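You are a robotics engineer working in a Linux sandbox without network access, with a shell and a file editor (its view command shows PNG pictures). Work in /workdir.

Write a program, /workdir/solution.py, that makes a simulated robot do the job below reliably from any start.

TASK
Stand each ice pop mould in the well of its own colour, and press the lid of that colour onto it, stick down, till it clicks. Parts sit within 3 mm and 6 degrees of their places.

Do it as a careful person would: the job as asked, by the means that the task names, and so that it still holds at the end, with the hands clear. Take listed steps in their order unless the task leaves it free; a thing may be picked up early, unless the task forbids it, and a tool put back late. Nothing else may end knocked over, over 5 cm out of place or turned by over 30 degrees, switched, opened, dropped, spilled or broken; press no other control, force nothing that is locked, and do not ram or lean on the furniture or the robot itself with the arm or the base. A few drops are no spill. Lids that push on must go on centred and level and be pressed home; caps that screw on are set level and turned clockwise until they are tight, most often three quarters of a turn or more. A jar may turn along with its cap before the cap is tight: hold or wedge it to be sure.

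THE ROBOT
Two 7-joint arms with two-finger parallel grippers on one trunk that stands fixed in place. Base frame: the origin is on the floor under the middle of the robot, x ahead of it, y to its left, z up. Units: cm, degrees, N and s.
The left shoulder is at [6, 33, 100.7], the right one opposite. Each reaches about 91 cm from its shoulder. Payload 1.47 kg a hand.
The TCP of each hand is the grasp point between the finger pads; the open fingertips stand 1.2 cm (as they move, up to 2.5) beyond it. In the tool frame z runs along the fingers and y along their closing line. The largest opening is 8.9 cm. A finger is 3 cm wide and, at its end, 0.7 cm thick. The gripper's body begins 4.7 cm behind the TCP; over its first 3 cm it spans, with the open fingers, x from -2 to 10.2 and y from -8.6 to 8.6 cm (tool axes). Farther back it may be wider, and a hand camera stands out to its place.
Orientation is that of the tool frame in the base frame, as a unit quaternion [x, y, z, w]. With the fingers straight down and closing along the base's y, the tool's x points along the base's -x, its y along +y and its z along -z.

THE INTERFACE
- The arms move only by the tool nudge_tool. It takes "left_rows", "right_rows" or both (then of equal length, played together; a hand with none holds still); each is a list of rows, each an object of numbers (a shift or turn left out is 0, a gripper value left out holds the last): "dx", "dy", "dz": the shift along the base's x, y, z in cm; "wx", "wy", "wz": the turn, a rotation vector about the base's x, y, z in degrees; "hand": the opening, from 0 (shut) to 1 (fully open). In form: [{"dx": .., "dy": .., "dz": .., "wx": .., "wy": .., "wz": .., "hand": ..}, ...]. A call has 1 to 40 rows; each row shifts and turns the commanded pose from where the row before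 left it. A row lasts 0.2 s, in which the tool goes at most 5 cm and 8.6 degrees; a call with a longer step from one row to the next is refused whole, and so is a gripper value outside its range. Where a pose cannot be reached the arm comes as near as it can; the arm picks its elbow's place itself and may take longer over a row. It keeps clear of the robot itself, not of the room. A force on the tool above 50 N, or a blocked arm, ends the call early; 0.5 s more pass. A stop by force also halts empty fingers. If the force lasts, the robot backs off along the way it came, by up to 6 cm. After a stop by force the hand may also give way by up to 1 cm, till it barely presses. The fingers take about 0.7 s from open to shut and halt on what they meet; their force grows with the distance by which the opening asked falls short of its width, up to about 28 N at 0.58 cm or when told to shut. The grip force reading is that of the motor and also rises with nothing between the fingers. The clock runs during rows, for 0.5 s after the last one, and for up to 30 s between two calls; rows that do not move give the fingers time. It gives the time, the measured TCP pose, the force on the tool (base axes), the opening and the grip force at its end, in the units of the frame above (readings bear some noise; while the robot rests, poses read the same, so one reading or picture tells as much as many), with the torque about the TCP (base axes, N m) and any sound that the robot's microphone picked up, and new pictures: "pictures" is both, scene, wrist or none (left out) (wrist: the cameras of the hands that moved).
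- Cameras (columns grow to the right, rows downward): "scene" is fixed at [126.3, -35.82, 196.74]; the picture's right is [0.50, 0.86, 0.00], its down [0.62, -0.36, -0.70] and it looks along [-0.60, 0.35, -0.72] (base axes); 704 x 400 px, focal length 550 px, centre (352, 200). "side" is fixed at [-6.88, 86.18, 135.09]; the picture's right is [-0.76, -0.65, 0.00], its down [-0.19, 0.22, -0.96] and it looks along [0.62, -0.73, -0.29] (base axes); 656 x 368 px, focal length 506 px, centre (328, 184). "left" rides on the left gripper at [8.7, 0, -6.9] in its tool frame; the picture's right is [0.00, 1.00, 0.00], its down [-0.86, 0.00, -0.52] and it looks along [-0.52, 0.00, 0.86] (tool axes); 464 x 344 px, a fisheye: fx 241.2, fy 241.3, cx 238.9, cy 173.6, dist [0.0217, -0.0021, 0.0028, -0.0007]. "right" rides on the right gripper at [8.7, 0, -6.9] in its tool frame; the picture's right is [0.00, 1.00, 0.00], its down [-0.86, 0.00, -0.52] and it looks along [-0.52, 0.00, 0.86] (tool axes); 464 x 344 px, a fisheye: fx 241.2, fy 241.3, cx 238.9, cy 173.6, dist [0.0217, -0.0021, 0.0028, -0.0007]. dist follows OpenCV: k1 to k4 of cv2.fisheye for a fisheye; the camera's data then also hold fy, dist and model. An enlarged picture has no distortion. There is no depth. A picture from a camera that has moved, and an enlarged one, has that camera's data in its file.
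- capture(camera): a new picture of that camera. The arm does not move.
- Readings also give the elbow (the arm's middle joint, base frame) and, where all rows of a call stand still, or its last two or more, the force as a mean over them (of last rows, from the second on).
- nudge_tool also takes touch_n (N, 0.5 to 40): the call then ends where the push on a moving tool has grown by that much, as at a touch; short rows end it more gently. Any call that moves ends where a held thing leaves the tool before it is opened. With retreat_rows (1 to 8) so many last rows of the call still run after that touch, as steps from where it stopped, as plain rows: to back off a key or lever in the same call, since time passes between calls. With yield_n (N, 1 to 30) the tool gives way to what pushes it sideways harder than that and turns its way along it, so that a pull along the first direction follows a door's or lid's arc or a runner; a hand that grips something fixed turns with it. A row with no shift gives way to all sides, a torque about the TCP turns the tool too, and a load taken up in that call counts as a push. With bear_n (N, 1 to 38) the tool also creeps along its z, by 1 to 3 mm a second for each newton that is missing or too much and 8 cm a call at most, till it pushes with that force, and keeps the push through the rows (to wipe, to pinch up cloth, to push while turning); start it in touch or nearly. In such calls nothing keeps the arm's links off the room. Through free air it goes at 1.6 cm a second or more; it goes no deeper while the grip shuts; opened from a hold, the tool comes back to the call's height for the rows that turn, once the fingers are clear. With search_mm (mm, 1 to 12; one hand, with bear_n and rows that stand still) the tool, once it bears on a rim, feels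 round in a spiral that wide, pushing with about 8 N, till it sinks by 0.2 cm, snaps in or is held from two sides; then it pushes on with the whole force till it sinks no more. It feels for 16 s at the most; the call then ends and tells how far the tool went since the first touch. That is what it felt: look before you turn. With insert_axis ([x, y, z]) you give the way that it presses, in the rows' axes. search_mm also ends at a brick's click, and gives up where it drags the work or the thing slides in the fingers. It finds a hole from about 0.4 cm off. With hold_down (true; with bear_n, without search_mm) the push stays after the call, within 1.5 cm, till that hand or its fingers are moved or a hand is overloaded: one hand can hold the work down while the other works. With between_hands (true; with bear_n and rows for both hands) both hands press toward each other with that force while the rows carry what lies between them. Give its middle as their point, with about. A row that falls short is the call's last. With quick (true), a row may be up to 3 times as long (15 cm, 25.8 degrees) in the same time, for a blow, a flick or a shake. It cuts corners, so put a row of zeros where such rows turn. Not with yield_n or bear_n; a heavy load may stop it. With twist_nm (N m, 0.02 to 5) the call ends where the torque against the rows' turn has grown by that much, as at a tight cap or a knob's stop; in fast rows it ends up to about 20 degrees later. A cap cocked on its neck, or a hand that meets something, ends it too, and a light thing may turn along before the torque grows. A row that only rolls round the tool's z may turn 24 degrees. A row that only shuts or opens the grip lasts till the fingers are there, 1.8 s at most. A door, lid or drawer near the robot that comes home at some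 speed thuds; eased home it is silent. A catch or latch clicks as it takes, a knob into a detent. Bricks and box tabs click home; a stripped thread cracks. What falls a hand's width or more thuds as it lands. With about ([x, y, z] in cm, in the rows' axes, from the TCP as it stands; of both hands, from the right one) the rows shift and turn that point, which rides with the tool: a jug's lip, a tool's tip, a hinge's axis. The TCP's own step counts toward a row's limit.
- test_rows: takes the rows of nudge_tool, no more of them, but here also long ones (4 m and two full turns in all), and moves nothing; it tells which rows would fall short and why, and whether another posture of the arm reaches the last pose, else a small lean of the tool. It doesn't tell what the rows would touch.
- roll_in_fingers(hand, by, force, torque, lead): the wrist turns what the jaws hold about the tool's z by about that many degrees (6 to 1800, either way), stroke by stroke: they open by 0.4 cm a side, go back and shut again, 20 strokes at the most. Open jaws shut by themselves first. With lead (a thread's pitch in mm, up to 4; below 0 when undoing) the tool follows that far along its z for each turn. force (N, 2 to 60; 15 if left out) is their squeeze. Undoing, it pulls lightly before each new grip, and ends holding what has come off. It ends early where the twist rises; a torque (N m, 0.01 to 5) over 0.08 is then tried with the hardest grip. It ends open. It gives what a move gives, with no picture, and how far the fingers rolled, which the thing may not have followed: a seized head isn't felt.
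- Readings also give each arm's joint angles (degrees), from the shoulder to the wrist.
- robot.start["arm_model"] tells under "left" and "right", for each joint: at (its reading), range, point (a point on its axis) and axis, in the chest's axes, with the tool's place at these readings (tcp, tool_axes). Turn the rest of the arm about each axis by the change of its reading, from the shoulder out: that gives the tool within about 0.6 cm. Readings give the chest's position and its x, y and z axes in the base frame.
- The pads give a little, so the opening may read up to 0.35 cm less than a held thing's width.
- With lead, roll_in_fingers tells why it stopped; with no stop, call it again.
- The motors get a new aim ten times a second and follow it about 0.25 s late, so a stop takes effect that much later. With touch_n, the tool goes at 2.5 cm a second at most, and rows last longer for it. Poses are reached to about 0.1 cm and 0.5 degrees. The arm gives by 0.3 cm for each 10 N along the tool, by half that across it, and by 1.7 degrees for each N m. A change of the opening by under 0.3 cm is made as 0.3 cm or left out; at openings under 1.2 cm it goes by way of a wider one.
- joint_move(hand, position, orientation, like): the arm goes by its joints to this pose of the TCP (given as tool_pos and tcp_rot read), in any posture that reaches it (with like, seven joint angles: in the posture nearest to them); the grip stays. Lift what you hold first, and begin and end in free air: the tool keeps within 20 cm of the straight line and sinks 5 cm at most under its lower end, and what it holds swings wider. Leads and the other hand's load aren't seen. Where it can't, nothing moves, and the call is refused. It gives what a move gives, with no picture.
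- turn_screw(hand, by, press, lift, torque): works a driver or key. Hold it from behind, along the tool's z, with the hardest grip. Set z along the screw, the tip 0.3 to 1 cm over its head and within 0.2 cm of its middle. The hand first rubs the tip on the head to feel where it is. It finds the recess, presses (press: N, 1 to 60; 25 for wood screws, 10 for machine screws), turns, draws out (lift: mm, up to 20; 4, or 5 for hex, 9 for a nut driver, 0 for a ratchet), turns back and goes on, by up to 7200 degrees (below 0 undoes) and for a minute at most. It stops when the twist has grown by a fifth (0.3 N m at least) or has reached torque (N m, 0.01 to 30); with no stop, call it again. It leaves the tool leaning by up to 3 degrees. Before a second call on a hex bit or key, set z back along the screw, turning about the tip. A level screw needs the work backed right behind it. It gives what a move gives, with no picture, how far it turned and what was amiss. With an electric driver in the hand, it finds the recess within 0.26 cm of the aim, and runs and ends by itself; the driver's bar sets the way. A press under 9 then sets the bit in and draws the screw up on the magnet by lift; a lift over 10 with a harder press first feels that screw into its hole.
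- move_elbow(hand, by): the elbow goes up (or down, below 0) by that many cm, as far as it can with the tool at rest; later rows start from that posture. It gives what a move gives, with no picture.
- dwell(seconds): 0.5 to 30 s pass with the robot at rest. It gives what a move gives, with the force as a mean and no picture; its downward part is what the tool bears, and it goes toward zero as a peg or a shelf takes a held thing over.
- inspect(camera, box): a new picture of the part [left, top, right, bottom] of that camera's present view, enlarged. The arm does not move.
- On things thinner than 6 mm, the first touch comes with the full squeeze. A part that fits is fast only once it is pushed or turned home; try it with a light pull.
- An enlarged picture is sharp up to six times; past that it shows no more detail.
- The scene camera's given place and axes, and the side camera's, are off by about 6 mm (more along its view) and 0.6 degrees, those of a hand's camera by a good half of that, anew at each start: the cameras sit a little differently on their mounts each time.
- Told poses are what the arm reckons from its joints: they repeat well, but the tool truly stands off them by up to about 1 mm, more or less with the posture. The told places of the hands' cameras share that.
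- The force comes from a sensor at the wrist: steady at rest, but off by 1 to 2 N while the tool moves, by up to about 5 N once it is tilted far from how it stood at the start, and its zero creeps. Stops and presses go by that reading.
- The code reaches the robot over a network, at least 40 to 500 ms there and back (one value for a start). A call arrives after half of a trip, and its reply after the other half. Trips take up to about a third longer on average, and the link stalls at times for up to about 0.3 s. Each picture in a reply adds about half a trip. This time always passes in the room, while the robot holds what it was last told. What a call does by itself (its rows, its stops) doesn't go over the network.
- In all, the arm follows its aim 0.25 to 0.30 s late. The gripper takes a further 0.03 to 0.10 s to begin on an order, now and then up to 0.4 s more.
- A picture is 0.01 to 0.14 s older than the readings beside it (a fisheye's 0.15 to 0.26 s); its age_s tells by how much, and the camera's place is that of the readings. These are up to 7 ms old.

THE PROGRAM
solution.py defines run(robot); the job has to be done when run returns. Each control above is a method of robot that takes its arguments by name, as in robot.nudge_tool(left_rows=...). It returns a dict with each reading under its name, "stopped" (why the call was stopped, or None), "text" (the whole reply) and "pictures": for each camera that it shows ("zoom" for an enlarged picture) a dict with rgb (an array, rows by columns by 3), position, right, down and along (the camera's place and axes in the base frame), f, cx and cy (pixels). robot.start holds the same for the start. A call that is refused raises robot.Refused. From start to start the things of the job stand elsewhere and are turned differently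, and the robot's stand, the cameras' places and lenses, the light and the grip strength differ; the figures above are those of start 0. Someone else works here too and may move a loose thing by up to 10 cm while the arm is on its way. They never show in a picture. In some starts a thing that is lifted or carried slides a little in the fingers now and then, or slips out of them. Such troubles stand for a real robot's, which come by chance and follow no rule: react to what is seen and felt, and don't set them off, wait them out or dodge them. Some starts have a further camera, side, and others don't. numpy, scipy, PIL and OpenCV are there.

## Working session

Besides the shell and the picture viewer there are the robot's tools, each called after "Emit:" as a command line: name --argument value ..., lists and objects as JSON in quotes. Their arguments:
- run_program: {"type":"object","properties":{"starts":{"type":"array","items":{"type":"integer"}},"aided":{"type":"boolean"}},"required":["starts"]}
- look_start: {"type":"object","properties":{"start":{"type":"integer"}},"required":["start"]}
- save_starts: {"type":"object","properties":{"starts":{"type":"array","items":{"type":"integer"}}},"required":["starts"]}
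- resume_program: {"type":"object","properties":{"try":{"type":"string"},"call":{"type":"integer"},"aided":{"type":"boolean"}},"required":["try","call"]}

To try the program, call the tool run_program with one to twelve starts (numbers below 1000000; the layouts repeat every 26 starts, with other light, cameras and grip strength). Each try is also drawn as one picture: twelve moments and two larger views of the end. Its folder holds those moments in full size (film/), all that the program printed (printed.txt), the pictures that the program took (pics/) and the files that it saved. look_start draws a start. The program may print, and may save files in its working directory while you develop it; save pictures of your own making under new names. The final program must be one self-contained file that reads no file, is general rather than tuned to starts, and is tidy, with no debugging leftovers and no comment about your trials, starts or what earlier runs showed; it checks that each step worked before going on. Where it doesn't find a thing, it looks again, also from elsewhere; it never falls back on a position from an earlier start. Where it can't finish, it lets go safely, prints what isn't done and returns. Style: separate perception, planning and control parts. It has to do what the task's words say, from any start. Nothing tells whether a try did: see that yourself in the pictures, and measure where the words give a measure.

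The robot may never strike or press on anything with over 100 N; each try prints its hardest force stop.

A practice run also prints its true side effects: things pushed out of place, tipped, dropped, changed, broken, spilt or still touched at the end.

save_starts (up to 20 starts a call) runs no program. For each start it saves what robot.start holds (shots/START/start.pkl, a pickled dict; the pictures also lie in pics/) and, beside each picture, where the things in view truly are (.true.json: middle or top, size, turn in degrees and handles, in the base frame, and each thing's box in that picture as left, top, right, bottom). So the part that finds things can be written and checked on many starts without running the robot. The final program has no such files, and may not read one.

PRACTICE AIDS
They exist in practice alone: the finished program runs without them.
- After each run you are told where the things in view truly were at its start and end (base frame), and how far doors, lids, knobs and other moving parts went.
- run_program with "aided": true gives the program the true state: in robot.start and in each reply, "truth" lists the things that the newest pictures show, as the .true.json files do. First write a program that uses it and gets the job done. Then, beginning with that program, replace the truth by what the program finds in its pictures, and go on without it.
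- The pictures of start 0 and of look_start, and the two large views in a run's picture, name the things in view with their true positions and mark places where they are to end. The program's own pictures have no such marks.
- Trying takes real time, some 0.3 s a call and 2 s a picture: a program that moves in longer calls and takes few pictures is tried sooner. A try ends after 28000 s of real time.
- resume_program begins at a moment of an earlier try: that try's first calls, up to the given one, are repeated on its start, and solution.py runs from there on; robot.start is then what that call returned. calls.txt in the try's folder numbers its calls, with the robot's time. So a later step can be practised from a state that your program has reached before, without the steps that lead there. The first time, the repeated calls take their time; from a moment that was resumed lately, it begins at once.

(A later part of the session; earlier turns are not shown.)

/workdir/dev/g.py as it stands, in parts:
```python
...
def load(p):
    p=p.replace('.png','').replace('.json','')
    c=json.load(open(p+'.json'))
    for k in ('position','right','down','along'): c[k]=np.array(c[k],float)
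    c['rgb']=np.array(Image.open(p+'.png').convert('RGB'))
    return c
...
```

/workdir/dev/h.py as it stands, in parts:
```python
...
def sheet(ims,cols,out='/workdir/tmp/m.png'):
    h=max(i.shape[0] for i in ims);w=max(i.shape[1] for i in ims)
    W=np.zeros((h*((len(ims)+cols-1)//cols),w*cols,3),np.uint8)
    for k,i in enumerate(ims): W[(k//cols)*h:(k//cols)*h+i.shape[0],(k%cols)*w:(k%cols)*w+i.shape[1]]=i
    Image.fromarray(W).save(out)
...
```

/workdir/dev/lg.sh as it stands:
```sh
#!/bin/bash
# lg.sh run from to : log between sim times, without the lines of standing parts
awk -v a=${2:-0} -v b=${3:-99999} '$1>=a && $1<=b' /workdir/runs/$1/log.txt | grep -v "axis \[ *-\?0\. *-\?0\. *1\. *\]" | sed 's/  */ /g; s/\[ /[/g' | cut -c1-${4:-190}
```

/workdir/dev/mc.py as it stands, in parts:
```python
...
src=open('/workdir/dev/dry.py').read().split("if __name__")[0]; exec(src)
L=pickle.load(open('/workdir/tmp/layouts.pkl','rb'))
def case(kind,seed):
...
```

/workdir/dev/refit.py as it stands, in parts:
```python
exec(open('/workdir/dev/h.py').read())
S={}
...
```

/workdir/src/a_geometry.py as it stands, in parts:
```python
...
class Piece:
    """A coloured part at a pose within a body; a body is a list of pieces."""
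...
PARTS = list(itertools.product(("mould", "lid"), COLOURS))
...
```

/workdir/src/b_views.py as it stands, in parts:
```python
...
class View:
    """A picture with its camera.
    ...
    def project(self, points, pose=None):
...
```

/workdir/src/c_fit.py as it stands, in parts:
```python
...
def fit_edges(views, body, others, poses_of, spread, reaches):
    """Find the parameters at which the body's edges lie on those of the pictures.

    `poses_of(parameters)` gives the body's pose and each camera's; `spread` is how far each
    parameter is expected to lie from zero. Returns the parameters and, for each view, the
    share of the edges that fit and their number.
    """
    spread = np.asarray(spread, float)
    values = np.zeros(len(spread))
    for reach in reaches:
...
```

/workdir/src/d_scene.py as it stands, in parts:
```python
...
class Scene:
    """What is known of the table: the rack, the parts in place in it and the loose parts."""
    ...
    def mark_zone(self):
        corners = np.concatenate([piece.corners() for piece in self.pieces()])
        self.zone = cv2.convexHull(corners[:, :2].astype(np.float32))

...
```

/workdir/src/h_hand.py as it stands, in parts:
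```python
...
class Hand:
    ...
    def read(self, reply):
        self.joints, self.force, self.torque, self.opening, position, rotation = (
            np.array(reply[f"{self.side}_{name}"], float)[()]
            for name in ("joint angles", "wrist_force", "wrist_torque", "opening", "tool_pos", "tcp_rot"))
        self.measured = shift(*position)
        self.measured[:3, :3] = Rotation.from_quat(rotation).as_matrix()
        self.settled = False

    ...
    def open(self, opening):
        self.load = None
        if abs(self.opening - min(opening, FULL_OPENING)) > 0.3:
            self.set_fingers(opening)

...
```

Emit:
run_program --starts '[16,17,18,19,38,39,40,41,42,43,44,45]'

```text
start 16: the program ran to its end; ended at 483 s after 287 calls; force stops 0; side effects: none; picture: runs/020_start16/film.png
truly, at the start (base frame, cm): 
truly, at the end (base frame, cm): ice pop stand middle [48.1, -12.6, 92.1], turned -83.0 degrees; ice pop mould middle [47.1, -3.8, 95.2], turned -83.0 degrees; ice pop mould middle [47.6, -8.2, 95.2], turned -83.0 degrees; ice pop mould middle [48.2, -12.6, 95.2], turned 97.0 degrees; ice pop mould middle [48.7, -17.0, 95.2], turned 97.0 degrees; ice pop mould middle [49.2, -21.3, 95.2], turned -83.0 degrees; ice pop lid middle [47.1, -3.8, 98.1], turned 97.0 degrees; ice pop lid middle [47.6, -8.2, 98.1], turned -83.0 degrees; ice pop lid middle [48.2, -12.6, 98.1], turned 97.0 degrees; ice pop lid middle [48.7, -17.0, 98.1], turned 98.0 degrees; ice pop lid middle [49.2, -21.3, 98.1], turned -83.0 degrees; walnut middle [70.1, -36.4, 91.2], turned 116.0 degrees; walnut middle [70.0, -32.5, 91.4], turned 125.0 degrees
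482 All done.

start 17: the program ran to its end; ended at 505 s after 298 calls; force stops 0; side effects: none; picture: runs/020_start17/film.png
truly, at the start (base frame, cm): 
truly, at the end (base frame, cm): ice pop stand middle [56.9, -8.6, 92.1], turned 91.0 degrees; ice pop mould middle [57.0, -17.4, 95.2], turned 92.0 degrees; ice pop mould middle [56.9, -13.0, 95.2], turned 92.0 degrees; ice pop mould middle [56.8, -8.6, 95.2], turned -89.0 degrees; ice pop mould middle [56.7, -4.2, 95.2], turned 91.0 degrees; ice pop mould middle [56.6, 0.2, 95.2], turned -89.0 degrees; ice pop lid middle [57.0, -17.4, 98.1], turned 91.0 degrees; ice pop lid middle [56.9, -13.0, 98.1], turned 92.0 degrees; ice pop lid middle [56.8, -8.6, 98.1], turned 92.0 degrees; ice pop lid middle [56.7, -4.2, 98.1], turned 91.0 degrees; ice pop lid middle [56.6, 0.2, 98.1], turned 91.0 degrees
505 All done.

start 18: the program ran to its end; ended at 920 s after 420 calls; force stops 0; side effects: none; picture: runs/020_start18/film.png
truly, at the start (base frame, cm): 
truly, at the end (base frame, cm): ice pop stand middle [54.4, 3.7, 92.1], turned -85.0 degrees; ice pop mould middle [53.6, 12.4, 95.2], turned 94.0 degrees; ice pop mould middle [54.0, 8.1, 95.2], turned -85.0 degrees; ice pop mould middle [54.3, 3.7, 95.2], turned -86.0 degrees; ice pop mould middle [54.7, -0.8, 95.2], turned -85.0 degrees; ice pop mould middle [55.1, -5.2, 95.2], turned 95.0 degrees; ice pop lid middle [53.6, 12.4, 98.1], turned -85.0 degrees; ice pop lid middle [54.0, 8.1, 98.1], turned 95.0 degrees; ice pop lid middle [54.3, 3.7, 98.1], turned 94.0 degrees; ice pop lid middle [54.7, -0.8, 98.1], turned -86.0 degrees; ice pop lid middle [55.1, -5.2, 98.1], turned 95.0 degrees
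122 Setback: the blue mould slipped out of the left hand.
180 Setback: the blue mould isn't seen in the fingers as it should be.
763 Setback: the fingers shut to 0.0 cm on the blue mould.
920 All done.

start 19: the program ran to its end; ended at 614 s after 343 calls; force stops 0; side effects: none; picture: runs/020_start19/film.png
truly, at the start (base frame, cm): 
truly, at the end (base frame, cm): ice pop stand middle [67.4, -8.3, 92.1], turned -9.0 degrees; ice pop mould middle [58.7, -6.9, 95.2], turned 171.0 degrees; ice pop mould middle [63.1, -7.7, 95.2], turned 171.0 degrees; ice pop mould middle [67.4, -8.3, 95.2], turned 172.0 degrees; ice pop mould middle [71.7, -9.0, 95.2], turned 172.0 degrees; ice pop mould middle [76.2, -9.6, 95.2], turned -8.0 degrees; ice pop lid middle [58.7, -6.9, 98.1], turned -9.0 degrees; ice pop lid middle [63.1, -7.7, 98.1], turned -10.0 degrees; ice pop lid middle [67.4, -8.3, 98.1], turned -8.0 degrees; ice pop lid middle [71.7, -9.0, 98.1], turned -8.0 degrees; ice pop lid middle [76.2, -9.6, 98.1], turned 172.0 degrees
613 All done.

start 38: the program ran to its end; ended at 830 s after 407 calls; force stops 0; side effects: none; picture: runs/020_start38/film.png
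truly, at the start (base frame, cm): 
truly, at the end (base frame, cm): ice pop stand middle [62.3, -9.0, 92.1], turned -178.0 degrees; ice pop mould middle [71.0, -8.7, 95.2], turned 2.0 degrees; ice pop mould middle [66.6, -8.9, 95.2], turned -177.0 degrees; ice pop mould middle [62.3, -9.1, 95.2], turned 2.0 degrees; ice pop mould middle [57.9, -9.2, 95.2], turned 3.0 degrees; ice pop mould middle [53.5, -9.4, 95.2], turned -177.0 degrees; ice pop lid middle [71.0, -8.7, 98.1], turned 2.0 degrees; ice pop lid middle [66.6, -8.9, 98.1], turned 3.0 degrees; ice pop lid middle [62.3, -9.1, 98.1], turned 2.0 degrees; ice pop lid middle [57.9, -9.2, 98.1], turned 4.0 degrees; ice pop lid middle [53.5, -9.4, 98.1], turned 4.0 degrees
238 Setback: the rack isn't seen where it was.
266 Setback: the rack isn't seen where it was.
294 Setback: the rack isn't seen where it was.
330 Setback: the rack isn't seen where it was.
830 All done.

start 39: the program ran to its end; ended at 523 s after 290 calls; force stops 0; side effects: none; picture: runs/020_start39/film.png
truly, at the start (base frame, cm): 
truly, at the end (base frame, cm): ice pop stand middle [64.1, -1.0, 92.1], turned 36.0 degrees; ice pop mould middle [57.0, -6.2, 95.2], turned -144.0 degrees; ice pop mould middle [60.5, -3.6, 95.2], turned -144.0 degrees; ice pop mould middle [64.0, -1.0, 95.2], turned 36.0 degrees; ice pop mould middle [67.6, 1.6, 95.2], turned -144.0 degrees; ice pop mould middle [71.1, 4.2, 95.2], turned -145.0 degrees; ice pop lid middle [57.0, -6.2, 98.1], turned 36.0 degrees; ice pop lid middle [60.5, -3.6, 98.1], turned 35.0 degrees; ice pop lid middle [64.0, -1.0, 98.1], turned 35.0 degrees; ice pop lid middle [67.6, 1.6, 98.1], turned 36.0 degrees; ice pop lid middle [71.1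, 4.2, 98.1], turned 35.0 degrees
522 All done.

start 40: the program ran to its end; ended at 562 s after 290 calls; force stops 0; side effects: none; picture: runs/020_start40/film.png
truly, at the start (base frame, cm): 
truly, at the end (base frame, cm): ice pop stand middle [47.9, -12.2, 92.1], turned -98.0 degrees; ice pop mould middle [49.2, -3.5, 95.2], turned 82.0 degrees; ice pop mould middle [48.6, -7.8, 95.2], turned -98.0 degrees; ice pop mould middle [47.9, -12.2, 95.2], turned -97.0 degrees; ice pop mould middle [47.4, -16.5, 95.2], turned -98.0 degrees; ice pop mould middle [46.7, -20.9, 95.2], turned 82.0 degrees; ice pop lid middle [49.2, -3.5, 98.1], turned 81.0 degrees; ice pop lid middle [48.6, -7.8, 98.1], turned 82.0 degrees; ice pop lid middle [47.9, -12.2, 98.1], turned -98.0 degrees; ice pop lid middle [47.4, -16.5, 98.1], turned 82.0 degrees; ice pop lid middle [46.7, -20.9, 98.1], turned -98.0 degrees; walnut middle [70.1, -36.4, 91.2], turned 116.0 degrees; walnut middle [70.0, -32.5, 91.4], turned 125.0 degrees
561 All done.

start 41: the program ran to its end; ended at 566 s after 310 calls; force stops 0; side effects: none; picture: runs/020_start41/film.png
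truly, at the start (base frame, cm): 
truly, at the end (base frame, cm): ice pop stand middle [54.0, -0.5, 92.1], turned -52.0 degrees; ice pop mould middle [48.4, 6.4, 95.2], turned 128.0 degrees; ice pop mould middle [51.2, 3.1, 95.2], turned 128.0 degrees; ice pop mould middle [54.0, -0.4, 95.2], turned 128.0 degrees; ice pop mould middle [56.7, -4.0, 95.2], turned -52.0 degrees; ice pop mould middle [59.5, -7.4, 95.2], turned -52.0 degrees; ice pop lid middle [48.4, 6.4, 98.1], turned -53.0 degrees; ice pop lid middle [51.2, 3.1, 98.1], turned -52.0 degrees; ice pop lid middle [54.0, -0.4, 98.1], turned 127.0 degrees; ice pop lid middle [56.7, -4.0, 98.1], turned 128.0 degrees; ice pop lid middle [59.5, -7.4, 98.1], turned -53.0 degrees; peppercorn cup middle [68.5, -63.0, 91.5], turned -180.0 degrees; mixing bowl middle [76.0, -45.0, 93.0], turned 90.0 degrees
302 Setback: the blue lid slipped out of the right hand.
565 All done.

start 42: the program ran to its end; ended at 612 s after 295 calls; force stops 0; side effects: none; picture: runs/020_start42/film.png
truly, at the start (base frame, cm): 
truly, at the end (base frame, cm): ice pop stand middle [48.1, -12.6, 92.1], turned -83.0 degrees; ice pop mould middle [46.9, -3.9, 95.2], turned -83.0 degrees; ice pop mould middle [47.5, -8.2, 95.2], turned -83.0 degrees; ice pop mould middle [48.0, -12.7, 95.2], turned 97.0 degrees; ice pop mould middle [48.6, -17.0, 95.2], turned 97.0 degrees; ice pop mould middle [49.2, -21.3, 95.2], turned -83.0 degrees; ice pop lid middle [46.9, -3.9, 98.1], turned 96.0 degrees; ice pop lid middle [47.5, -8.2, 98.1], turned -83.0 degrees; ice pop lid middle [48.0, -12.7, 98.1], turned 96.0 degrees; ice pop lid middle [48.6, -17.0, 98.1], turned 96.0 degrees; ice pop lid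 middle [49.2, -21.3, 98.1], turned -83.0 degrees; walnut middle [70.1, -36.4, 91.2], turned 116.0 degrees; walnut middle [70.0, -32.5, 91.4], turned 125.0 degrees
611 All done.

start 43: the program ran to its end; ended at 532 s after 284 calls; force stops 0; side effects: none; picture: runs/020_start43/film.png
truly, at the start (base frame, cm): 
truly, at the end (base frame, cm): ice pop stand middle [56.8, -8.5, 92.1], turned 92.0 degrees; ice pop mould middle [57.0, -17.3, 95.2], turned 92.0 degrees; ice pop mould middle [56.9, -12.9, 95.2], turned 92.0 degrees; ice pop mould middle [56.7, -8.5, 95.2], turned -87.0 degrees; ice pop mould middle [56.6, -4.1, 95.2], turned 92.0 degrees; ice pop mould middle [56.5, 0.3, 95.2], turned -88.0 degrees; ice pop lid middle [57.0, -17.3, 98.1], turned 91.0 degrees; ice pop lid middle [56.9, -12.9, 98.1], turned 92.0 degrees; ice pop lid middle [56.7, -8.5, 98.1], turned 94.0 degrees; ice pop lid middle [56.6, -4.1, 98.1], turned 92.0 degrees; ice pop lid middle [56.5, 0.3, 98.1], turned 92.0 degrees
531 All done.

start 44: the program ran to its end; ended at 527 s after 290 calls; force stops 0; side effects: none; picture: runs/020_start44/film.png
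truly, at the start (base frame, cm): 
truly, at the end (base frame, cm): ice pop stand middle [54.5, 3.6, 92.1], turned -85.0 degrees; ice pop mould middle [53.7, 12.3, 95.2], turned 95.0 degrees; ice pop mould middle [54.1, 7.9, 95.2], turned -85.0 degrees; ice pop mould middle [54.5, 3.7, 95.2], turned -85.0 degrees; ice pop mould middle [54.9, -0.8, 95.2], turned 95.0 degrees; ice pop mould middle [55.2, -5.2, 95.2], turned 95.0 degrees; ice pop lid middle [53.7, 12.3, 98.1], turned -85.0 degrees; ice pop lid middle [54.1, 7.9, 98.1], turned 95.0 degrees; ice pop lid middle [54.5, 3.7, 98.1], turned 95.0 degrees; ice pop lid middle [54.9, -0.8, 98.1], turned -85.0 degrees; ice pop lid middle [55.2, -5.2, 98.1], turned 95.0 degrees
526 All done.

start 45: the program ran to its end; ended at 853 s after 404 calls; force stops 0; side effects: pops lid pink on the floor; picture: runs/020_start45/film.png
truly, at the start (base frame, cm): 
truly, at the end (base frame, cm): ice pop stand middle [67.5, -8.3, 92.1], turned -10.0 degrees; ice pop mould middle [58.8, -6.7, 95.2], turned 170.0 degrees; ice pop mould middle [63.2, -7.5, 95.2], turned 170.0 degrees; ice pop mould middle [67.6, -8.3, 95.2], turned 170.0 degrees; ice pop mould middle [71.9, -9.0, 95.2], turned 170.0 degrees; ice pop mould middle [76.2, -9.8, 95.2], turned -9.0 degrees; ice pop lid middle [58.8, -6.7, 98.1], turned -10.0 degrees; ice pop lid middle [63.2, -7.5, 98.1], turned -10.0 degrees; ice pop lid middle [67.6, -8.3, 98.1], turned -9.0 degrees; ice pop lid middle [71.9, -9.0, 98.1], turned -9.0 degrees; ice pop lid middle [58.3, -6.1, 3.0], turned 133.0 degrees
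174 Setback: the green mould slipped out of the left hand.
467 Setback: the green lid is no longer where it was.
742 Setback: the pink lid slipped out of the left hand.
852 Not done: pink lid
```

```bash
cd /workdir; dev/lg.sh 020_start45 690 860 230; echo; dev/lg.sh 020_start38 205 400 230
```

```text
 692.3 c329 measure_loose ('lid', 'pink') p103 [0.06 -0.01 -0.04 -0.1 0.15 -4.52] 0.79 n1 cpu 0.1
 698.7 c331 feel left 0.00 off [0.02 0.02 -0.1 0.15 0.07 -0.09]
 700.9 c332 grip 0.44 of 0.44 [0.4 0.4 0.2]
 702.8 c333 PLAN ('lid', 'pink') Visit relay 0.94 [60.94 1.17 98.58] [0.87 0.5 -0. ] [-0. -0. -1.] [51.6 -4.64 113.57] [32. 15. 0. 70. 0. 95. 2.] cpu 2.9
 702.8 c333 via 1
 709.5 c337 measure_load ('lid', 'pink') p105 [0.04 -0.06 0.02 0.13 0.12 0.38] 0.78 n1 cpu 0.1
 709.5 c337 load [0.06 -0.06 0.01 0.08 0.03 0.13]
 714.5 c339 has_slid ('lid', 'pink') p106 [-0.05 -0.02 0.06 -0.16 0.2 0.35] 0.75 n1 cpu 0.1
 718.9 c340 feel left 0.40 off [-0.02 -0.01 0.4 0.02 0.24 0.14]
 723.0 c342 PLAN ('lid', 'pink') Fetch 2.77 left 0.44 [60.92 1.16 98.68] [0.86 0.5 -0. ] [-0. 0. -1.] [51.4 6.68 113.58] [30. 12. 0. 74. 0. 94. 60.] cpu 2.3
 730.5 c346 measure_loose ('lid', 'pink') p108 [0.02 -0.28 -0.02 -0.36 -0.33 -0.63] 0.79 n1 cpu 0.1
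 738.4 c348 feel left 0.00 off [-0.01 0.01 -0. 0.2 0.17 0.04]
 739.9 c349 grip 0.44 of 0.44 [0.2 0.9 1.8]
 742.6 c350 ! nudge_tool ['heard: thud'] stopped in row 9 (left hand): the held thing left the tool; the commanded pose is now the measured one
 742.6 c350 Setback: the pink lid slipped out of the left hand.
 759.4 c361 parts: missing [('lid', 'pink')] seated [('lid', 'blue'), ('lid', 'green'), ('lid', 'red'), ('lid', 'yellow'), ('mould', 'blue'), ('mould', 'green'), ('mould', 'pink'), ('mould', 'red'), ('mould', 'yellow')] cpu 0.4
 787.9 c375 parts: missing [('lid', 'pink')] seated [('lid', 'blue'), ('lid', 'green'), ('lid', 'red'), ('lid', 'yellow'), ('mould', 'blue'), ('mould', 'green'), ('mould', 'pink'), ('mould', 'red'), ('mould', 'yellow')] cpu 0.8
 843.5 c401 parts: missing [('lid', 'pink')] seated [('lid', 'blue'), ('lid', 'green'), ('lid', 'red'), ('lid', 'yellow'), ('mould', 'blue'), ('mould', 'green'), ('mould', 'pink'), ('mould', 'red'), ('mould', 'yellow')] cpu 0.8
 852.8 c402 Not done: pink lid
 852.8 c402 cpu 120.747911168

 208.5 c101 has_slid ('mould', 'yellow') p41 [-0.01 -0. 0.01 -0.22 -0.54 -0.09] 0.80 n1 cpu 0.0
 212.7 c102 feel left 0.58 off [0.12 0.08 0.56 -0.18 0.08 0.21]
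 215.9 c105 measure_seated ('mould', 'yellow') p42 [0.05 0.06 0.03 -0.05 0.02 0.51] 0.98 n1 cpu 0.0
 215.9 c105 PLAN ('mould', 'red') Fetch 6.94 left 2.7 [54.92 33.89 97.37] [0.01 0.57 -0.82] [-0.02 -0.82 -0.57] [54.92 33.89 109.38] [-24. 13. 0. 92. 49. 101. 62.] cpu 2.4
 215.9 c105 via 1
 223.8 c109 measure_loose ('mould', 'red') p44 [-0.23 -0.08 0.07 0.01 0.15 0.2 ] 0.65 n7 cpu 0.3
 232.2 c111 feel left 0.00 off [0.04 -0.08 0.05 -0.2 0.16 -0.1 ]
 233.7 c112 grip 2.76 of 2.70 [0. 0.1 0.4]
 235.5 c113 PLAN ('mould', 'red') Visit 1.75 [70.73 -6.78 98.37] [-0.04 0.57 -0.82] [0.05 -0.82 -0.57] [65.62 -3.64 109.39] [18. 28. 0. 76. 57. 64. 91.] cpu 0.8
 238.1 c116 measure_load ('mould', 'red') p46 [-0.06 0.04 -0.27 0.01 -2.48 -0.69] 0.83 n1 cpu 0.0
 238.1 c116 load [-0.2 0.02 -0.2 0.01 -0.01 -0.51]
 238.1 c117 measure_rack ('well', 'pink') p47 [-0.32 -0.16 0.09 -0.01 0. -0.24] 0.39 n6 cpu 1.6
 238.1 c117 Setback: the rack isn't seen where it was.
 254.4 c127 parts: missing [] seated [('mould', 'blue'), ('mould', 'green'), ('mould', 'pink'), ('mould', 'yellow')] cpu 5.3
 254.4 c127 PLAN ('mould', 'red') Visit 1.81 [70.71 -6.83 98.1 ] [-0.03 0.57 -0.82] [0.05 -0.82 -0.57] [70.71 -6.83 109.11] [19. 45. 0. 51. 54. 68. 99.] cpu 0.7
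 254.4 c127 via 1
 266.3 c131 measure_load ('mould', 'red') p54 [0.16 0.01 -0.08 -0. -2.97 -0.2 ] 0.91 n1 cpu 0.0
 266.3 c131 load [0.16 0.01 -0.08 -0. -2.97 -0.2 ]
 266.3 c132 measure_rack ('well', 'pink') p55 [-0.33 -0.11 0.16 -0.01 0. -0.36] 0.23 n6 cpu 1.3
 266.3 c132 Setback: the rack isn't seen where it was.
 282.9 c142 parts: missing [] seated [('mould', 'blue'), ('mould', 'green'), ('mould', 'pink'), ('mould', 'yellow')] cpu 4.6
 282.9 c142 PLAN ('mould', 'red') Visit 2.36 [70.71 -6.99 98.17] [-0.03 0.62 -0.79] [0.05 -0.79 -0.62] [61.35 -1.2 109.19] [18. 18. 0. 89. 55. 63. 89.] cpu 0.6
 282.9 c142 via 1
 294.6 c146 measure_load ('mould', 'red') p62 [-0.13 -0.03 0. -0.1 -1.21 0.83] 0.85 n1 cpu 0.0
 294.6 c146 load [-0.2 -0.02 0.04 -0.01 -0. 0.59]
 294.6 c147 measure_rack ('well', 'pink') p63 [-0.26 -0.17 -0. -0. 0. -0.01] 0.39 n6 cpu 1.4
 294.6 c147 Setback: the rack isn't seen where it was.
 317.2 c161 parts: missing [] seated [('mould', 'blue'), ('mould', 'green'), ('mould', 'pink'), ('mould', 'yellow')] cpu 6.3
 317.2 c161 PLAN ('mould', 'red') Visit 3.92 [70.72 -6.83 98.04] [-0.04 0.61 -0.79] [0.05 -0.79 -0.62] [65.61 -3.68 109.06] [19. 28. 0. 74. 54. 64. 94.] cpu 0.7
 317.2 c161 via 1
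 330.4 c165 measure_load ('mould', 'red') p72 [-0.06 0.01 -0.06 0.2 -3.96 -0.93] 0.86 n1 cpu 0.0
 330.4 c165 load [-0.28 0. 0.06 0.03 -0.01 -1. ]
 330.4 c166 measure_rack ('well', 'pink') p73 [-0.29 -0.17 0.11 -0.01 0. -0.22] 0.39 n6 cpu 1.5
 330.4 c166 Setback: the rack isn't seen where it was.
 354.0 c180 parts: missing [('lid', 'red')] seated [('mould', 'blue'), ('mould', 'green'), ('mould', 'pink'), ('mould', 'yellow')] cpu 6.9
 354.0 c180 via 1
 374.6 c184 feel left 0.64 off [0.02 0. 0.64 -0.03 0.1 0. ]
 377.7 c186 PLAN ('mould', 'red') Fetch 1.14 right 4.56 [55.7 -0.73 98.45] [0.77 -0.44 0.47] [0.41 -0.24 -0.88] [55.7 -0.73 110.31] [43. 15. 0. 82. -27. 76. 78.] cpu 3.6
 387.1 c190 measure_loose ('mould', 'red') p82 [0.06 -0.53 -0.1 0.05 0.04 -0.04] 0.73 n1 cpu 0.0
 393.9 c192 feel left 0.00 off [0.02 -0.01 -0.02 0.27 0.23 0.09]
 395.9 c193 grip 4.56 of 4.56 [0.4 0. 0.1]
 398.5 c194 PLAN ('mould', 'red') Visit 0.09 [70.86 -8.64 99.3 ] [0.88 0.06 0.47] [0.46 0.03 -0.89] [70.86 -8.64 110.32] [23. 24. 0. 73. -10. 57. 23.] cpu 0.5
```

```bash
cd /workdir; dev/lg.sh 020_start18 100 260 230; echo ...; dev/lg.sh 020_start18 560 930 200 | grep -v "measure_seated\|probe\|press"
```

```text
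 102.9 c48 feel left 0.57 off [0.04 -0. 0.56 -0.23 -0.08 -0.39]
 106.0 c51 measure_seated ('mould', 'pink') p21 [-0.04 -0.09 0.04 0.06 -0.2 -0.24] 0.94 n1 cpu 0.0
 106.0 c51 PLAN ('mould', 'blue') Fetch 0.84 left 4.56 [55.78 29.96 98.29] [0.93 0.37 -0. ] [-0. -0. -1.] [55.78 29.96 110.29] [4. 5. 0. 89. 0. 86. 25.] cpu 2.3
 110.8 c54 measure_loose ('mould', 'blue') p23 [-0.15 -0.19 0.04 0.02 0.02 8.22] 0.82 n1 cpu 0.0
 116.5 c56 feel left 0.00 off [-0.02 0.04 -0.02 0.09 0.01 -0.21]
 118.4 c57 grip 4.56 of 4.56 [-0.2 -0.2 0.4]
 120.2 c58 PLAN ('mould', 'blue') Visit 0.28 [54.84 -0.72 99.32] [0.08 -1. -0. ] [-0. 0. -1.] [54.84 -0.72 110.3 ] [35. 28. 0. 57. 0. 95. -51.] cpu 0.9
 122.9 c59 ! joint_move ['heard: thud'] stopped (left hand): the held thing left the tool; the commanded pose is now the measured one
 122.9 c59 Setback: the blue mould slipped out of the left hand.
 137.9 c70 parts: missing [] seated [('mould', 'pink')] cpu 12.9
 137.9 c70 ('mould', 'blue') [48.47 31.51 91.16] axis [0.72 -0.69 0.03] yaw 46
 137.9 c70 PLAN ('mould', 'blue') Fetch 2.26 left 4.25 [50.75 29.34 92.82] [0.72 -0.69 0.03] [0.03 -0.02 -1. ] [50.75 29.34 104.82] [4. -7. 0. 112. 1. 74. -40.] cpu 1.9
 159.4 c74 measure_loose ('mould', 'blue') p30 [-0.12 -0.26 -0.4 29.06 31.67 -1. ] 0.75 n12 cpu 0.5
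 159.4 c74 PLAN ('mould', 'blue') Fetch 2.45 left 4.25 [51.74 28.07 93.16] [0.66 -0.66 -0.36] [-0.27 0.24 -0.93] [51.74 28.07 108.01] [12. 13. 0. 81. -10. 104. -33.] cpu 2.1
 164.7 c77 measure_loose ('mould', 'blue') p32 [-0.23 0.17 -0.06 3.59 1.74 -0.84] 0.64 n11 cpu 0.4
 171.1 c79 feel left 0.00 off [0.05 0.03 -0.03 0.04 -0.04 -0.08]
 173.0 c80 grip 4.45 of 4.25 [0.5 -0.9 0.2]
 175.0 c81 PLAN ('mould', 'blue') Handover 1.06 4.56 [0. 0. -1.] [55.39 -2.09 115.15] [-0. -0.71 -0.71] [22. 10. 0. 88. 45. 69. -80.] cpu 1.1
 180.9 c84 measure_load ('mould', 'blue') p33 [-0.87 0.01 0.97 -1.25 15.69 5.2 ] 0.24 n8 cpu 0.5
 180.9 c86 measure_load ('mould', 'blue') p35 [0.45 0.01 0.09 -0.51 8.78 -1.25] 0.17 n8 cpu 0.4
 180.9 c86 Setback: the blue mould isn't seen in the fingers as it should be.
 198.1 c97 parts: missing [('lid', 'red')] seated [('mould', 'pink')] cpu 12.4
 220.7 c103 parts: missing [] seated [('mould', 'pink')] cpu 18.5
 220.7 c103 PLAN ('mould', 'blue') Handover 1.22 4.56 [-0. -0. -1.] [56.74 -2.9 113.98] [0.14 -0.31 -0.94] [31. 17. 0. 73. 11. 74. -35.] cpu 1.1
 248.5 c106 measure_load ('mould', 'blue') p44 [-2.89 -0. -1.85 -0.86 15.06 -0.35] 0.37 n9 cpu 0.5
 248.5 c108 measure_load ('mould', 'blue') p46 [-0.21 0.04 0.94 -0.74 26.59 -0.93] 0.45 n8 cpu 0.4
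 248.5 c108 load [-0.21 0.04 0.94 -0.74 26.59 -0.93]
 248.5 c108 PLAN ('mould', 'blue') Visit 0.11 [54.75 0.73 97.76] [0.03 -0.56 0.83] [0.08 -0.83 -0.56] [54.75 0.73 108.74] [19. 3. 0. 110. 63. 58. -99.] cpu 0.9
 257.4 c112 measure_load ('mould', 'blue') p48 [1.83 -0.04 0.09 -0.4 -17.95 0.31] 0.44 n9 cpu 0.4
 257.4 c112 load [1.83 -0.04 0.09 -0.4 -17.95 0.31]
 257.4 c113 measure_rack ('well', 'pink') p49 [-0.07 0.12 -0.01 -0. 0. -0.3 ] 0.55 n5 cpu 0.6
 257.4 c113 PLAN ('mould', 'blue') Visit relay 0.18 [52.42 23.36 93.37] [0.97 -0.01 -0.24] [-0.24 0.02 -0.97] [52.42 23.36 105.37] [11. 11. 0. 87. 2. 96. 10.] cpu 2.8
...
 560.9 c260 feel left 0.00 off [-0. 0.03 -0.01 0.05 -0.12 -0.05]
 562.0 c261 grip 1.96 of 2.18 [0.2 1. 0. ]
 567.2 c264 PLAN ('lid', 'yellow') Visit 0.59 [54.07 8.04 102.63] [1. 0.08 -0. ] [-0. 0. -1.] [48.75 10.8 114.32] [27. 3. 0. 84. 0. 93. 32.] cpu 1.4
 571.4 c267 measure_load ('lid', 'yellow') p100 [0.03 0.07 -0.05 -0.09 -0.08 0.05] 0.70 n1 cpu 0.1
 571.4 c267 load [0.02 0.06 -0.05 -0.09 -0.02 0.17]
 575.0 c270 has_slid ('lid', 'yellow') p102 [0.02 0. -0.03 0.02 -0.1 -0.03] 0.68 n7 cpu 0.5
 579.9 c271 feel left 0.00 off [0.07 0.06 -0.16 0. -0.21 -0.12]
 584.0 c274 ! nudge_tool ['heard: snap'] None
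 588.8 c278 PLAN [('mould', 'blue')] NoneType None cpu 10.7
 588.8 c278 PLAN ('lid', 'red') Fetch 1.31 right 0.44 [63.49 -9.82 98.69] [0.88 -0.39 0.26] [0.24 -0.11 -0.97] [63.49 -9.82 113.78] [26. 25. 0. 60. -12. 86. 50.] cpu 3.1
 608.9 c282 measure_loose ('lid', 'red') p105 [0.09 0.01 -0.07 -0.14 0.08 14.49] 0.71 n1 cpu 0.1
 608.9 c282 PLAN [('mould', 'blue')] NoneType None cpu 10.9
 608.9 c282 PLAN ('lid', 'red') Fetch 1.24 right 0.44 [63.58 -9.8 98.63] [0.95 -0.16 0.26] [0.25 -0.05 -0.97] [63.58 -9.8 113.79] [25. 22. 0. 65. -9. 82. 35.] cpu 3.6
 626.6 c285 measure_loose ('lid', 'red') p107 [-0.02 0.03 -0.03 -0.08 0.04 -0.01] 0.70 n7 cpu 0.5
 633.4 c287 feel left 0.00 off [0.04 -0.02 -0.07 0.03 -0.3 0.35]
 634.7 c288 grip 0.44 of 0.44 [0.3 1.4 0.1]
 637.0 c289 PLAN ('lid', 'red') Handover 1.06 2.18 [0. 0. 1.] [55.39 -8.63 112.17] [-0. 0.97 -0.26] [2. 6. 0. 110. 77. 82. 66.] cpu 1.5
 637.0 c289 via 1
 646.4 c293 measure_load ('lid', 'red') p108 [-0.09 0.04 -0.01 -0.1 -0.32 -0.47] 0.76 n1 cpu 0.1
 646.4 c293 load [-0.12 0.04 -0.03 -0.06 -0.03 -0.42]
 651.2 c295 feel left 0.00 off [-0.04 0.04 -0.02 0.26 0.1 0.01]
 652.6 c296 grip 1.96 of 2.18 [2.3 0.8 0.3]
 657.5 c299 PLAN ('lid', 'red') Visit 0.69 [53.73 12.42 102.63] [1. 0.08 -0. ] [-0. 0. -1.] [48.22 14.8 114.32] [23. -2. 0. 90. 0. 92. 28.] cpu 1.4
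 663.1 c302 measure_load ('lid', 'red') p110 [0.03 0.06 0.03 -0.14 -0.19 -0.04] 0.68 n7 cpu 0.4
 663.1 c302 load [0.01 0.06 0.04 -0.12 -0.07 0.15]
 667.1 c305 has_slid ('lid', 'red') p112 [0.05 -0. -0.05 -0.01 -0.15 0.04] 0.64 n7 cpu 0.5
 672.0 c306 feel left 0.00 off [0.02 0.05 -0.02 0.15 -0.13 -0.13]
 676.1 c309 ! nudge_tool ['heard: snap'] None
 680.8 c313 PLAN [('mould', 'blue')] NoneType None cpu 12.0
 735.4 c338 parts: missing [] seated [('lid', 'green'), ('lid', 'pink'), ('lid', 'red'), ('lid', 'yellow'), ('mould', 'green'), ('mould', 'pink'), ('mould', 'red'), ('mould', 'yellow')] cpu 6.5
 735.4 c338 ('mould', 'blue') [56.64 23.29 91.27] axis [-1. 0.03 0.03] yaw -91
 735.4 c338 PLAN ('mould', 'blue') Fetch 2.67 left 4.25 [53.51 23.37 93.3 ] [0.93 -0.02 -0.37] [-0.37 0.01 -0.93] [53.51 23.37 108.28] [10. 23. 0. 65. 3. 113. 9.] cpu 4.5
 755.0 c342 measure_loose ('mould', 'blue') p126 [-0.51 -0.14 -0.4 0.57 -6.37 -0.02] 0.72 n1 cpu 0.0
 760.9 c344 feel left 0.00 off [0.05 0.03 -0.04 -0.12 -0.12 -0.03]
 763.8 c346 Setback: the fingers shut to 0.0 cm on the blue mould.
 782.7 c358 parts: missing [] seated [('lid', 'green'), ('lid', 'pink'), ('lid', 'red'), ('lid', 'yellow'), ('mould', 'green'), ('mould', 'pink'), ('mould', 'red'), ('mould', 'yellow')] cpu 3.2
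 782.7 c358 ('mould', 'blue') [64.64 23.29 91.27] axis [-1. 0.02 0.03] yaw -91
 782.7 c358 PLAN ('mould', 'blue') Fetch 2.83 left 4.25 [61.51 23.35 93.3 ] [0.95 -0.02 0.31] [0.31 -0.01 -0.95] [61.51 23.35 108.28] [11. 2. 0. 101. -4. 59. 11.] cpu 4.7
 796.9 c362 measure_loose ('mould', 'blue') p133 [-0.17 0.02 -0.2 1.27 4.24 -0.49] 0.84 n1 cpu 0.0
 802.5 c364 feel left 0.00 off [0.03 0.05 0.01 -0.05 -0.03 -0.19]
 804.2 c365 grip 4.28 of 4.25 [0. -0.4 0.7]
 806.2 c366 PLAN ('mould', 'blue') Handover 1.59 4.56 [0. 0. -1.] [53.18 -1.54 114.75] [0.61 -0.25 -0.75] [39. -7. 0. 112. -19. 35. 133.] cpu 3.5
 816.1 c369 measure_load ('mould', 'blue') p134 [-0.03 -0.09 -0.02 -0.47 4.33 -0.96] 0.96 n1 cpu 0.1
 816.1 c369 load [-0.03 -0.09 -0.02 -0.47 4.33 -0.96]
 821.5 c371 feel left 0.00 off [0.01 -0.02 -0.01 0.05 -0.12 -0.08]
 823.2 c372 grip 4.56 of 4.56 [-0.9 0.7 -2.3]
 830.2 c375 PLAN ('mould', 'blue') Visit 0.51 [54.75 -0.74 99.43] [0.08 -1. -0. ] [-0. 0. -1.] [49.74 -4.05 113.39] [33. 12. 0. 75. 0. 94. 119.] cpu 3.5
 836.5 c378 measure_load ('mould', 'blue') p136 [0.02 -0.05 -0.94 -0.24 3.22 0.13] 0.75 n8 cpu 0.5
 836.5 c378 load [0.02 -0.05 -0.94 -0.24 3.22 0.13]
 836.5 c379 measure_rack ('well', 'pink') p137 [-0.08 -0.15 -0.01 -0. 0. -0.02] 0.51 n5 cpu 1.2
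 842.2 c381 has_slid ('mould', 'blue') p138 [-0.03 -0.01 0.02 0.45 -0.08 0.28] 0.67 n7 cpu 0.4
 847.8 c383 feel left 0.34 off [0.06 0.1 0.32 0.01 -0.16 0.31]
 851.5 c386 PLAN ('lid', 'blue') Fetch 1.23 right 0.44 [48.99 -21.7 98.69] [0.99 0.11 -0. ] [-0. -0. -1.] [48.99 -21.7 110.8 ] [15. -6. 0. 101. -0. 86. 8.] cpu 3.7
 859.1 c389 measure_loose ('lid', 'blue') p141 [0.06 -0.18 -0.11 -0.23 0.11 -0.23] 0.74 n1 cpu 0.1
 865.0 c391 feel left 0.00 off [0.01 -0.07 -0.1 0.1 0.11 0.07]
 866.2 c392 grip 0.44 of 0.44 [1.2 0.7 0. ]
 868.0 c393 PLAN ('lid', 'blue') Handover 1.11 2.18 [-0.26 0. 0.97] [55.39 -8.63 112.17] [-0. 1. -0.] [-0. 10. 0. 114. 90. 90. -78.] cpu 2.2
 876.5 c396 measure_load ('lid', 'blue') p142 [0.11 -0.18 -0.13 -0.52 0.02 -0.8 ] 0.84 n1 cpu 0.1
 876.5 c396 load [0.11 -0.18 -0.13 -0.52 0.02 -0.8 ]
 881.3 c398 feel left 0.00 off [-0.04 0.01 0.04 0.1 0.08 0.01]
 882.7 c399 grip 1.99 of 2.18 [2.5 0.3 -0.4]
 888.6 c402 PLAN ('lid', 'blue') Visit 0.40 [54.68 -0.9 102.93] [-0.96 -0.07 -0.26] [0.26 0.02 -0.97] [54.68 -0.9 114.62] [39. 17. 0. 70. -10. 83. -136.] cpu 2.4
 888.6 c402 via 1
 895.0 c406 measure_load ('lid', 'blue') p144 [-0.01 0.04 0.03 0.32 -0.16 0.7 ] 0.67 n7 cpu 0.5
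 895.0 c406 load [-0.01 0.03 0.02 0.03 -0.04 0.11]
 899.5 c409 has_slid ('lid', 'blue') p146 [0.03 0.01 -0.02 0.21 0.11 0.14] 0.67 n7 cpu 0.6
 904.2 c410 feel left 0.00 off [0.08 -0.03 -0.04 -0.32 0.05 0.02]
 911.4 c415 ! nudge_tool ['heard: snap'] None
 920.0 c420 All done.
 920.0 c420 cpu 244.218026536
```

View /workdir/runs/020_start45/film.png

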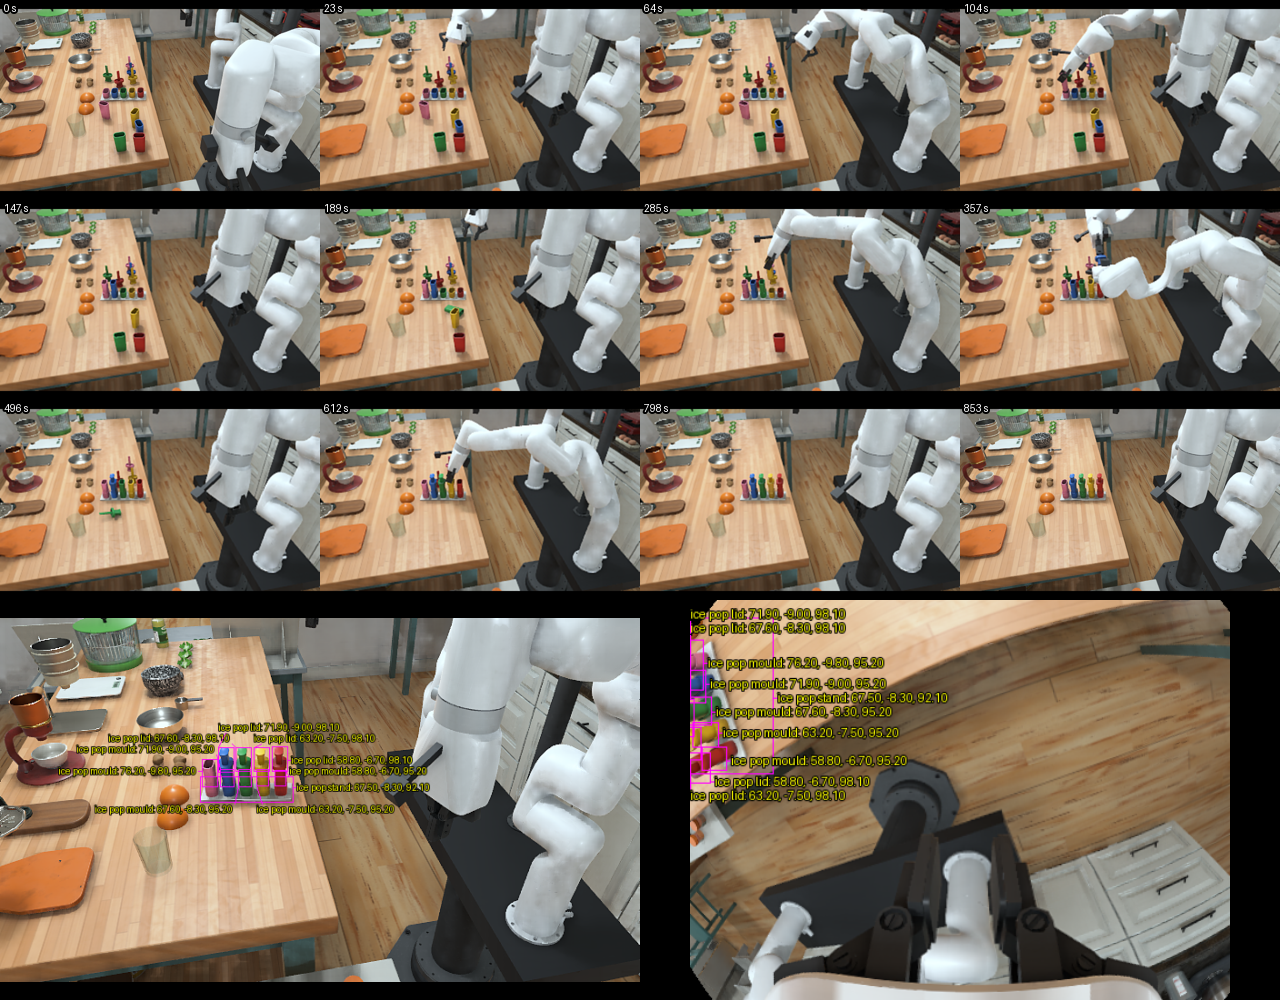

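```bash
cd /workdir; for r in runs/018_* runs/020_*; do grep -H -B4 "Setback.*slipped" $r/log.txt | grep "PLAN\|left the tool\|slipped\|grip" | sed 's/  */ /g; s/\[ /[/g; s/runs\///; s/\/log.txt//; s/the commanded pose.*//' | cut -c1-210; grep -A14 "Setback.*slipped" $r/log.txt | grep "axis" | grep -v "axis \[ *-\?0\. *-\?0\. *1\. *\]" | sed 's/  */ /g'| cut -c1-150; done
```

```text
020_start18- 118.4 c57 grip 4.56 of 4.56 [-0.2 -0.2 0.4]
020_start18- 120.2 c58 PLAN ('mould', 'blue') Visit 0.28 [54.84 -0.72 99.32] [0.08 -1. -0. ] [-0. 0. -1.] [54.84 -0.72 110.3 ] [35. 28. 0. 57. 0. 95. -51.] cpu 0.9
020_start18- 122.9 c59 ! joint_move ['heard: thud'] stopped (left hand): the held thing left the tool; 
020_start18: 122.9 c59 Setback: the blue mould slipped out of the left hand.
 137.9 c70 ('mould', 'blue') [48.47 31.51 91.16] axis [ 0.72 -0.69 0.03] yaw 46
020_start41- 300.5 c166 grip 0.46 of 0.44 [0.1 0.1 -0.3]
020_start41- 302.2 c167 ! nudge_tool [] stopped in row 5 (right hand): the held thing left the tool; 
020_start41: 302.2 c167 Setback: the blue lid slipped out of the right hand.
 320.2 c179 ('lid', 'blue') [ 43.7 -22.54 91.24] axis [0. 0.98 0.21] yaw 180
 320.2 c179 ('lid', 'yellow') [ 46.35 -14.87 91.24] axis [-0.2 0.96 0.21] yaw -168
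020_start45- 157.7 c76 grip 4.56 of 4.56 [-0.5 0. 0.1]
020_start45- 160.1 c77 PLAN ('mould', 'green') Visit 1.06 [67.4 -8.13 99.23] [-0.87 0.15 -0.47] [0.46 -0.08 -0.88] [62.41 -4.79 110.2 ] [38. 22. 0. 76. -15. 58. -147.] cpu 0.6
020_start45- 174.4 c79 ! nudge_tool ['heard: thud'] stopped in row 18 (left hand): the held thing left the tool; 
020_start45: 174.4 c79 Setback: the green mould slipped out of the left hand.
020_start45- 739.9 c349 grip 0.44 of 0.44 [0.2 0.9 1.8]
020_start45- 742.6 c350 ! nudge_tool ['heard: thud'] stopped in row 9 (left hand): the held thing left the tool; 
020_start45: 742.6 c350 Setback: the pink lid slipped out of the left hand.
 191.5 c90 ('mould', 'green') [66.86 2.67 91.07] axis [-0.78 0.62 0.03] yaw -128grep: runs/018_start0/log.txt: No such file or directory
grep: runs/018_start0/log.txt: No such file or directory
grep: runs/018_start1/log.txt: No such file or directory
grep: runs/018_start1/log.txt: No such file or directory
grep: runs/018_start10/log.txt: No such file or directory
grep: runs/018_start10/log.txt: No such file or directory
grep: runs/018_start11/log.txt: No such file or directory
grep: runs/018_start11/log.txt: No such file or directory
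grep: runs/018_start12/log.txt: No such file or directory
grep: runs/018_start12/log.txt: No such file or directory
grep: runs/018_start13/log.txt: No such file or directory
grep: runs/018_start13/log.txt: No such file or directory
grep: runs/018_start14/log.txt: No such file or directory
grep: runs/018_start14/log.txt: No such file or directory
grep: runs/018_start15/log.txt: No such file or directory
grep: runs/018_start15/log.txt: No such file or directory
grep: runs/018_start2/log.txt: No such file or directory
grep: runs/018_start2/log.txt: No such file or directory
grep: runs/018_start3/log.txt: No such file or directory
grep: runs/018_start3/log.txt: No such file or directory
grep: runs/018_start4/log.txt: No such file or directory
grep: runs/018_start4/log.txt: No such file or directory
grep: runs/018_start5/log.txt: No such file or directory
grep: runs/018_start5/log.txt: No such file or directory
```

```bash
cd /workdir; cat > tmp/e1.py <<'E'
exec(open('/workdir/dev/h.py').read())
L=pickle.load(open('/workdir/tmp/layouts.pkl','rb'))
ims=[]
for i in range(20):
    st=pickle.load(open(f'/workdir/shots/{i}/start.pkl','rb')); v=View(st['pictures']['scene'])
    xs,ys=np.meshgrid(np.arange(100,20,-.25),np.arange(70,-70,-.25),indexing='ij')
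    p=v.project(np.stack([xs,ys,np.full_like(xs,90)],-1)).astype(np.float32)
    im=cv2.remap(v.rgb,p[...,0],p[...,1],cv2.INTER_LINEAR)
    lay=L[i]; sc=Scene(); sc.rack=lay['rack']; sc.loose={p:Piece(*p,lay[p]) for p in PARTS}; sc.mark_zone()
    z=sc.zone[:,0]; cv2.polylines(im,[np.c_[(70-z[:,1])*4,(100-z[:,0])*4].astype(np.int32)],True,(0,255,255),1)
    for x in (30,40,50,60): cv2.line(im,(0,(100-x)*4),(12,(100-x)*4),(255,255,255),1); cv2.putText(im,str(x),(14,(100-x)*4+4),0,.4,(255,255,255))
    cv2.putText(im,'%d min %.0f'%(i,z[:,0].min()),(200,20),0,.7,(0,0,255),2)
    ims.append(cv2.resize(im,None,fx=.7,fy=.7,interpolation=cv2.INTER_AREA))
sheet(ims,4)
E
OMP_NUM_THREADS=1 python tmp/e1.py
```

```text
(no output)
```

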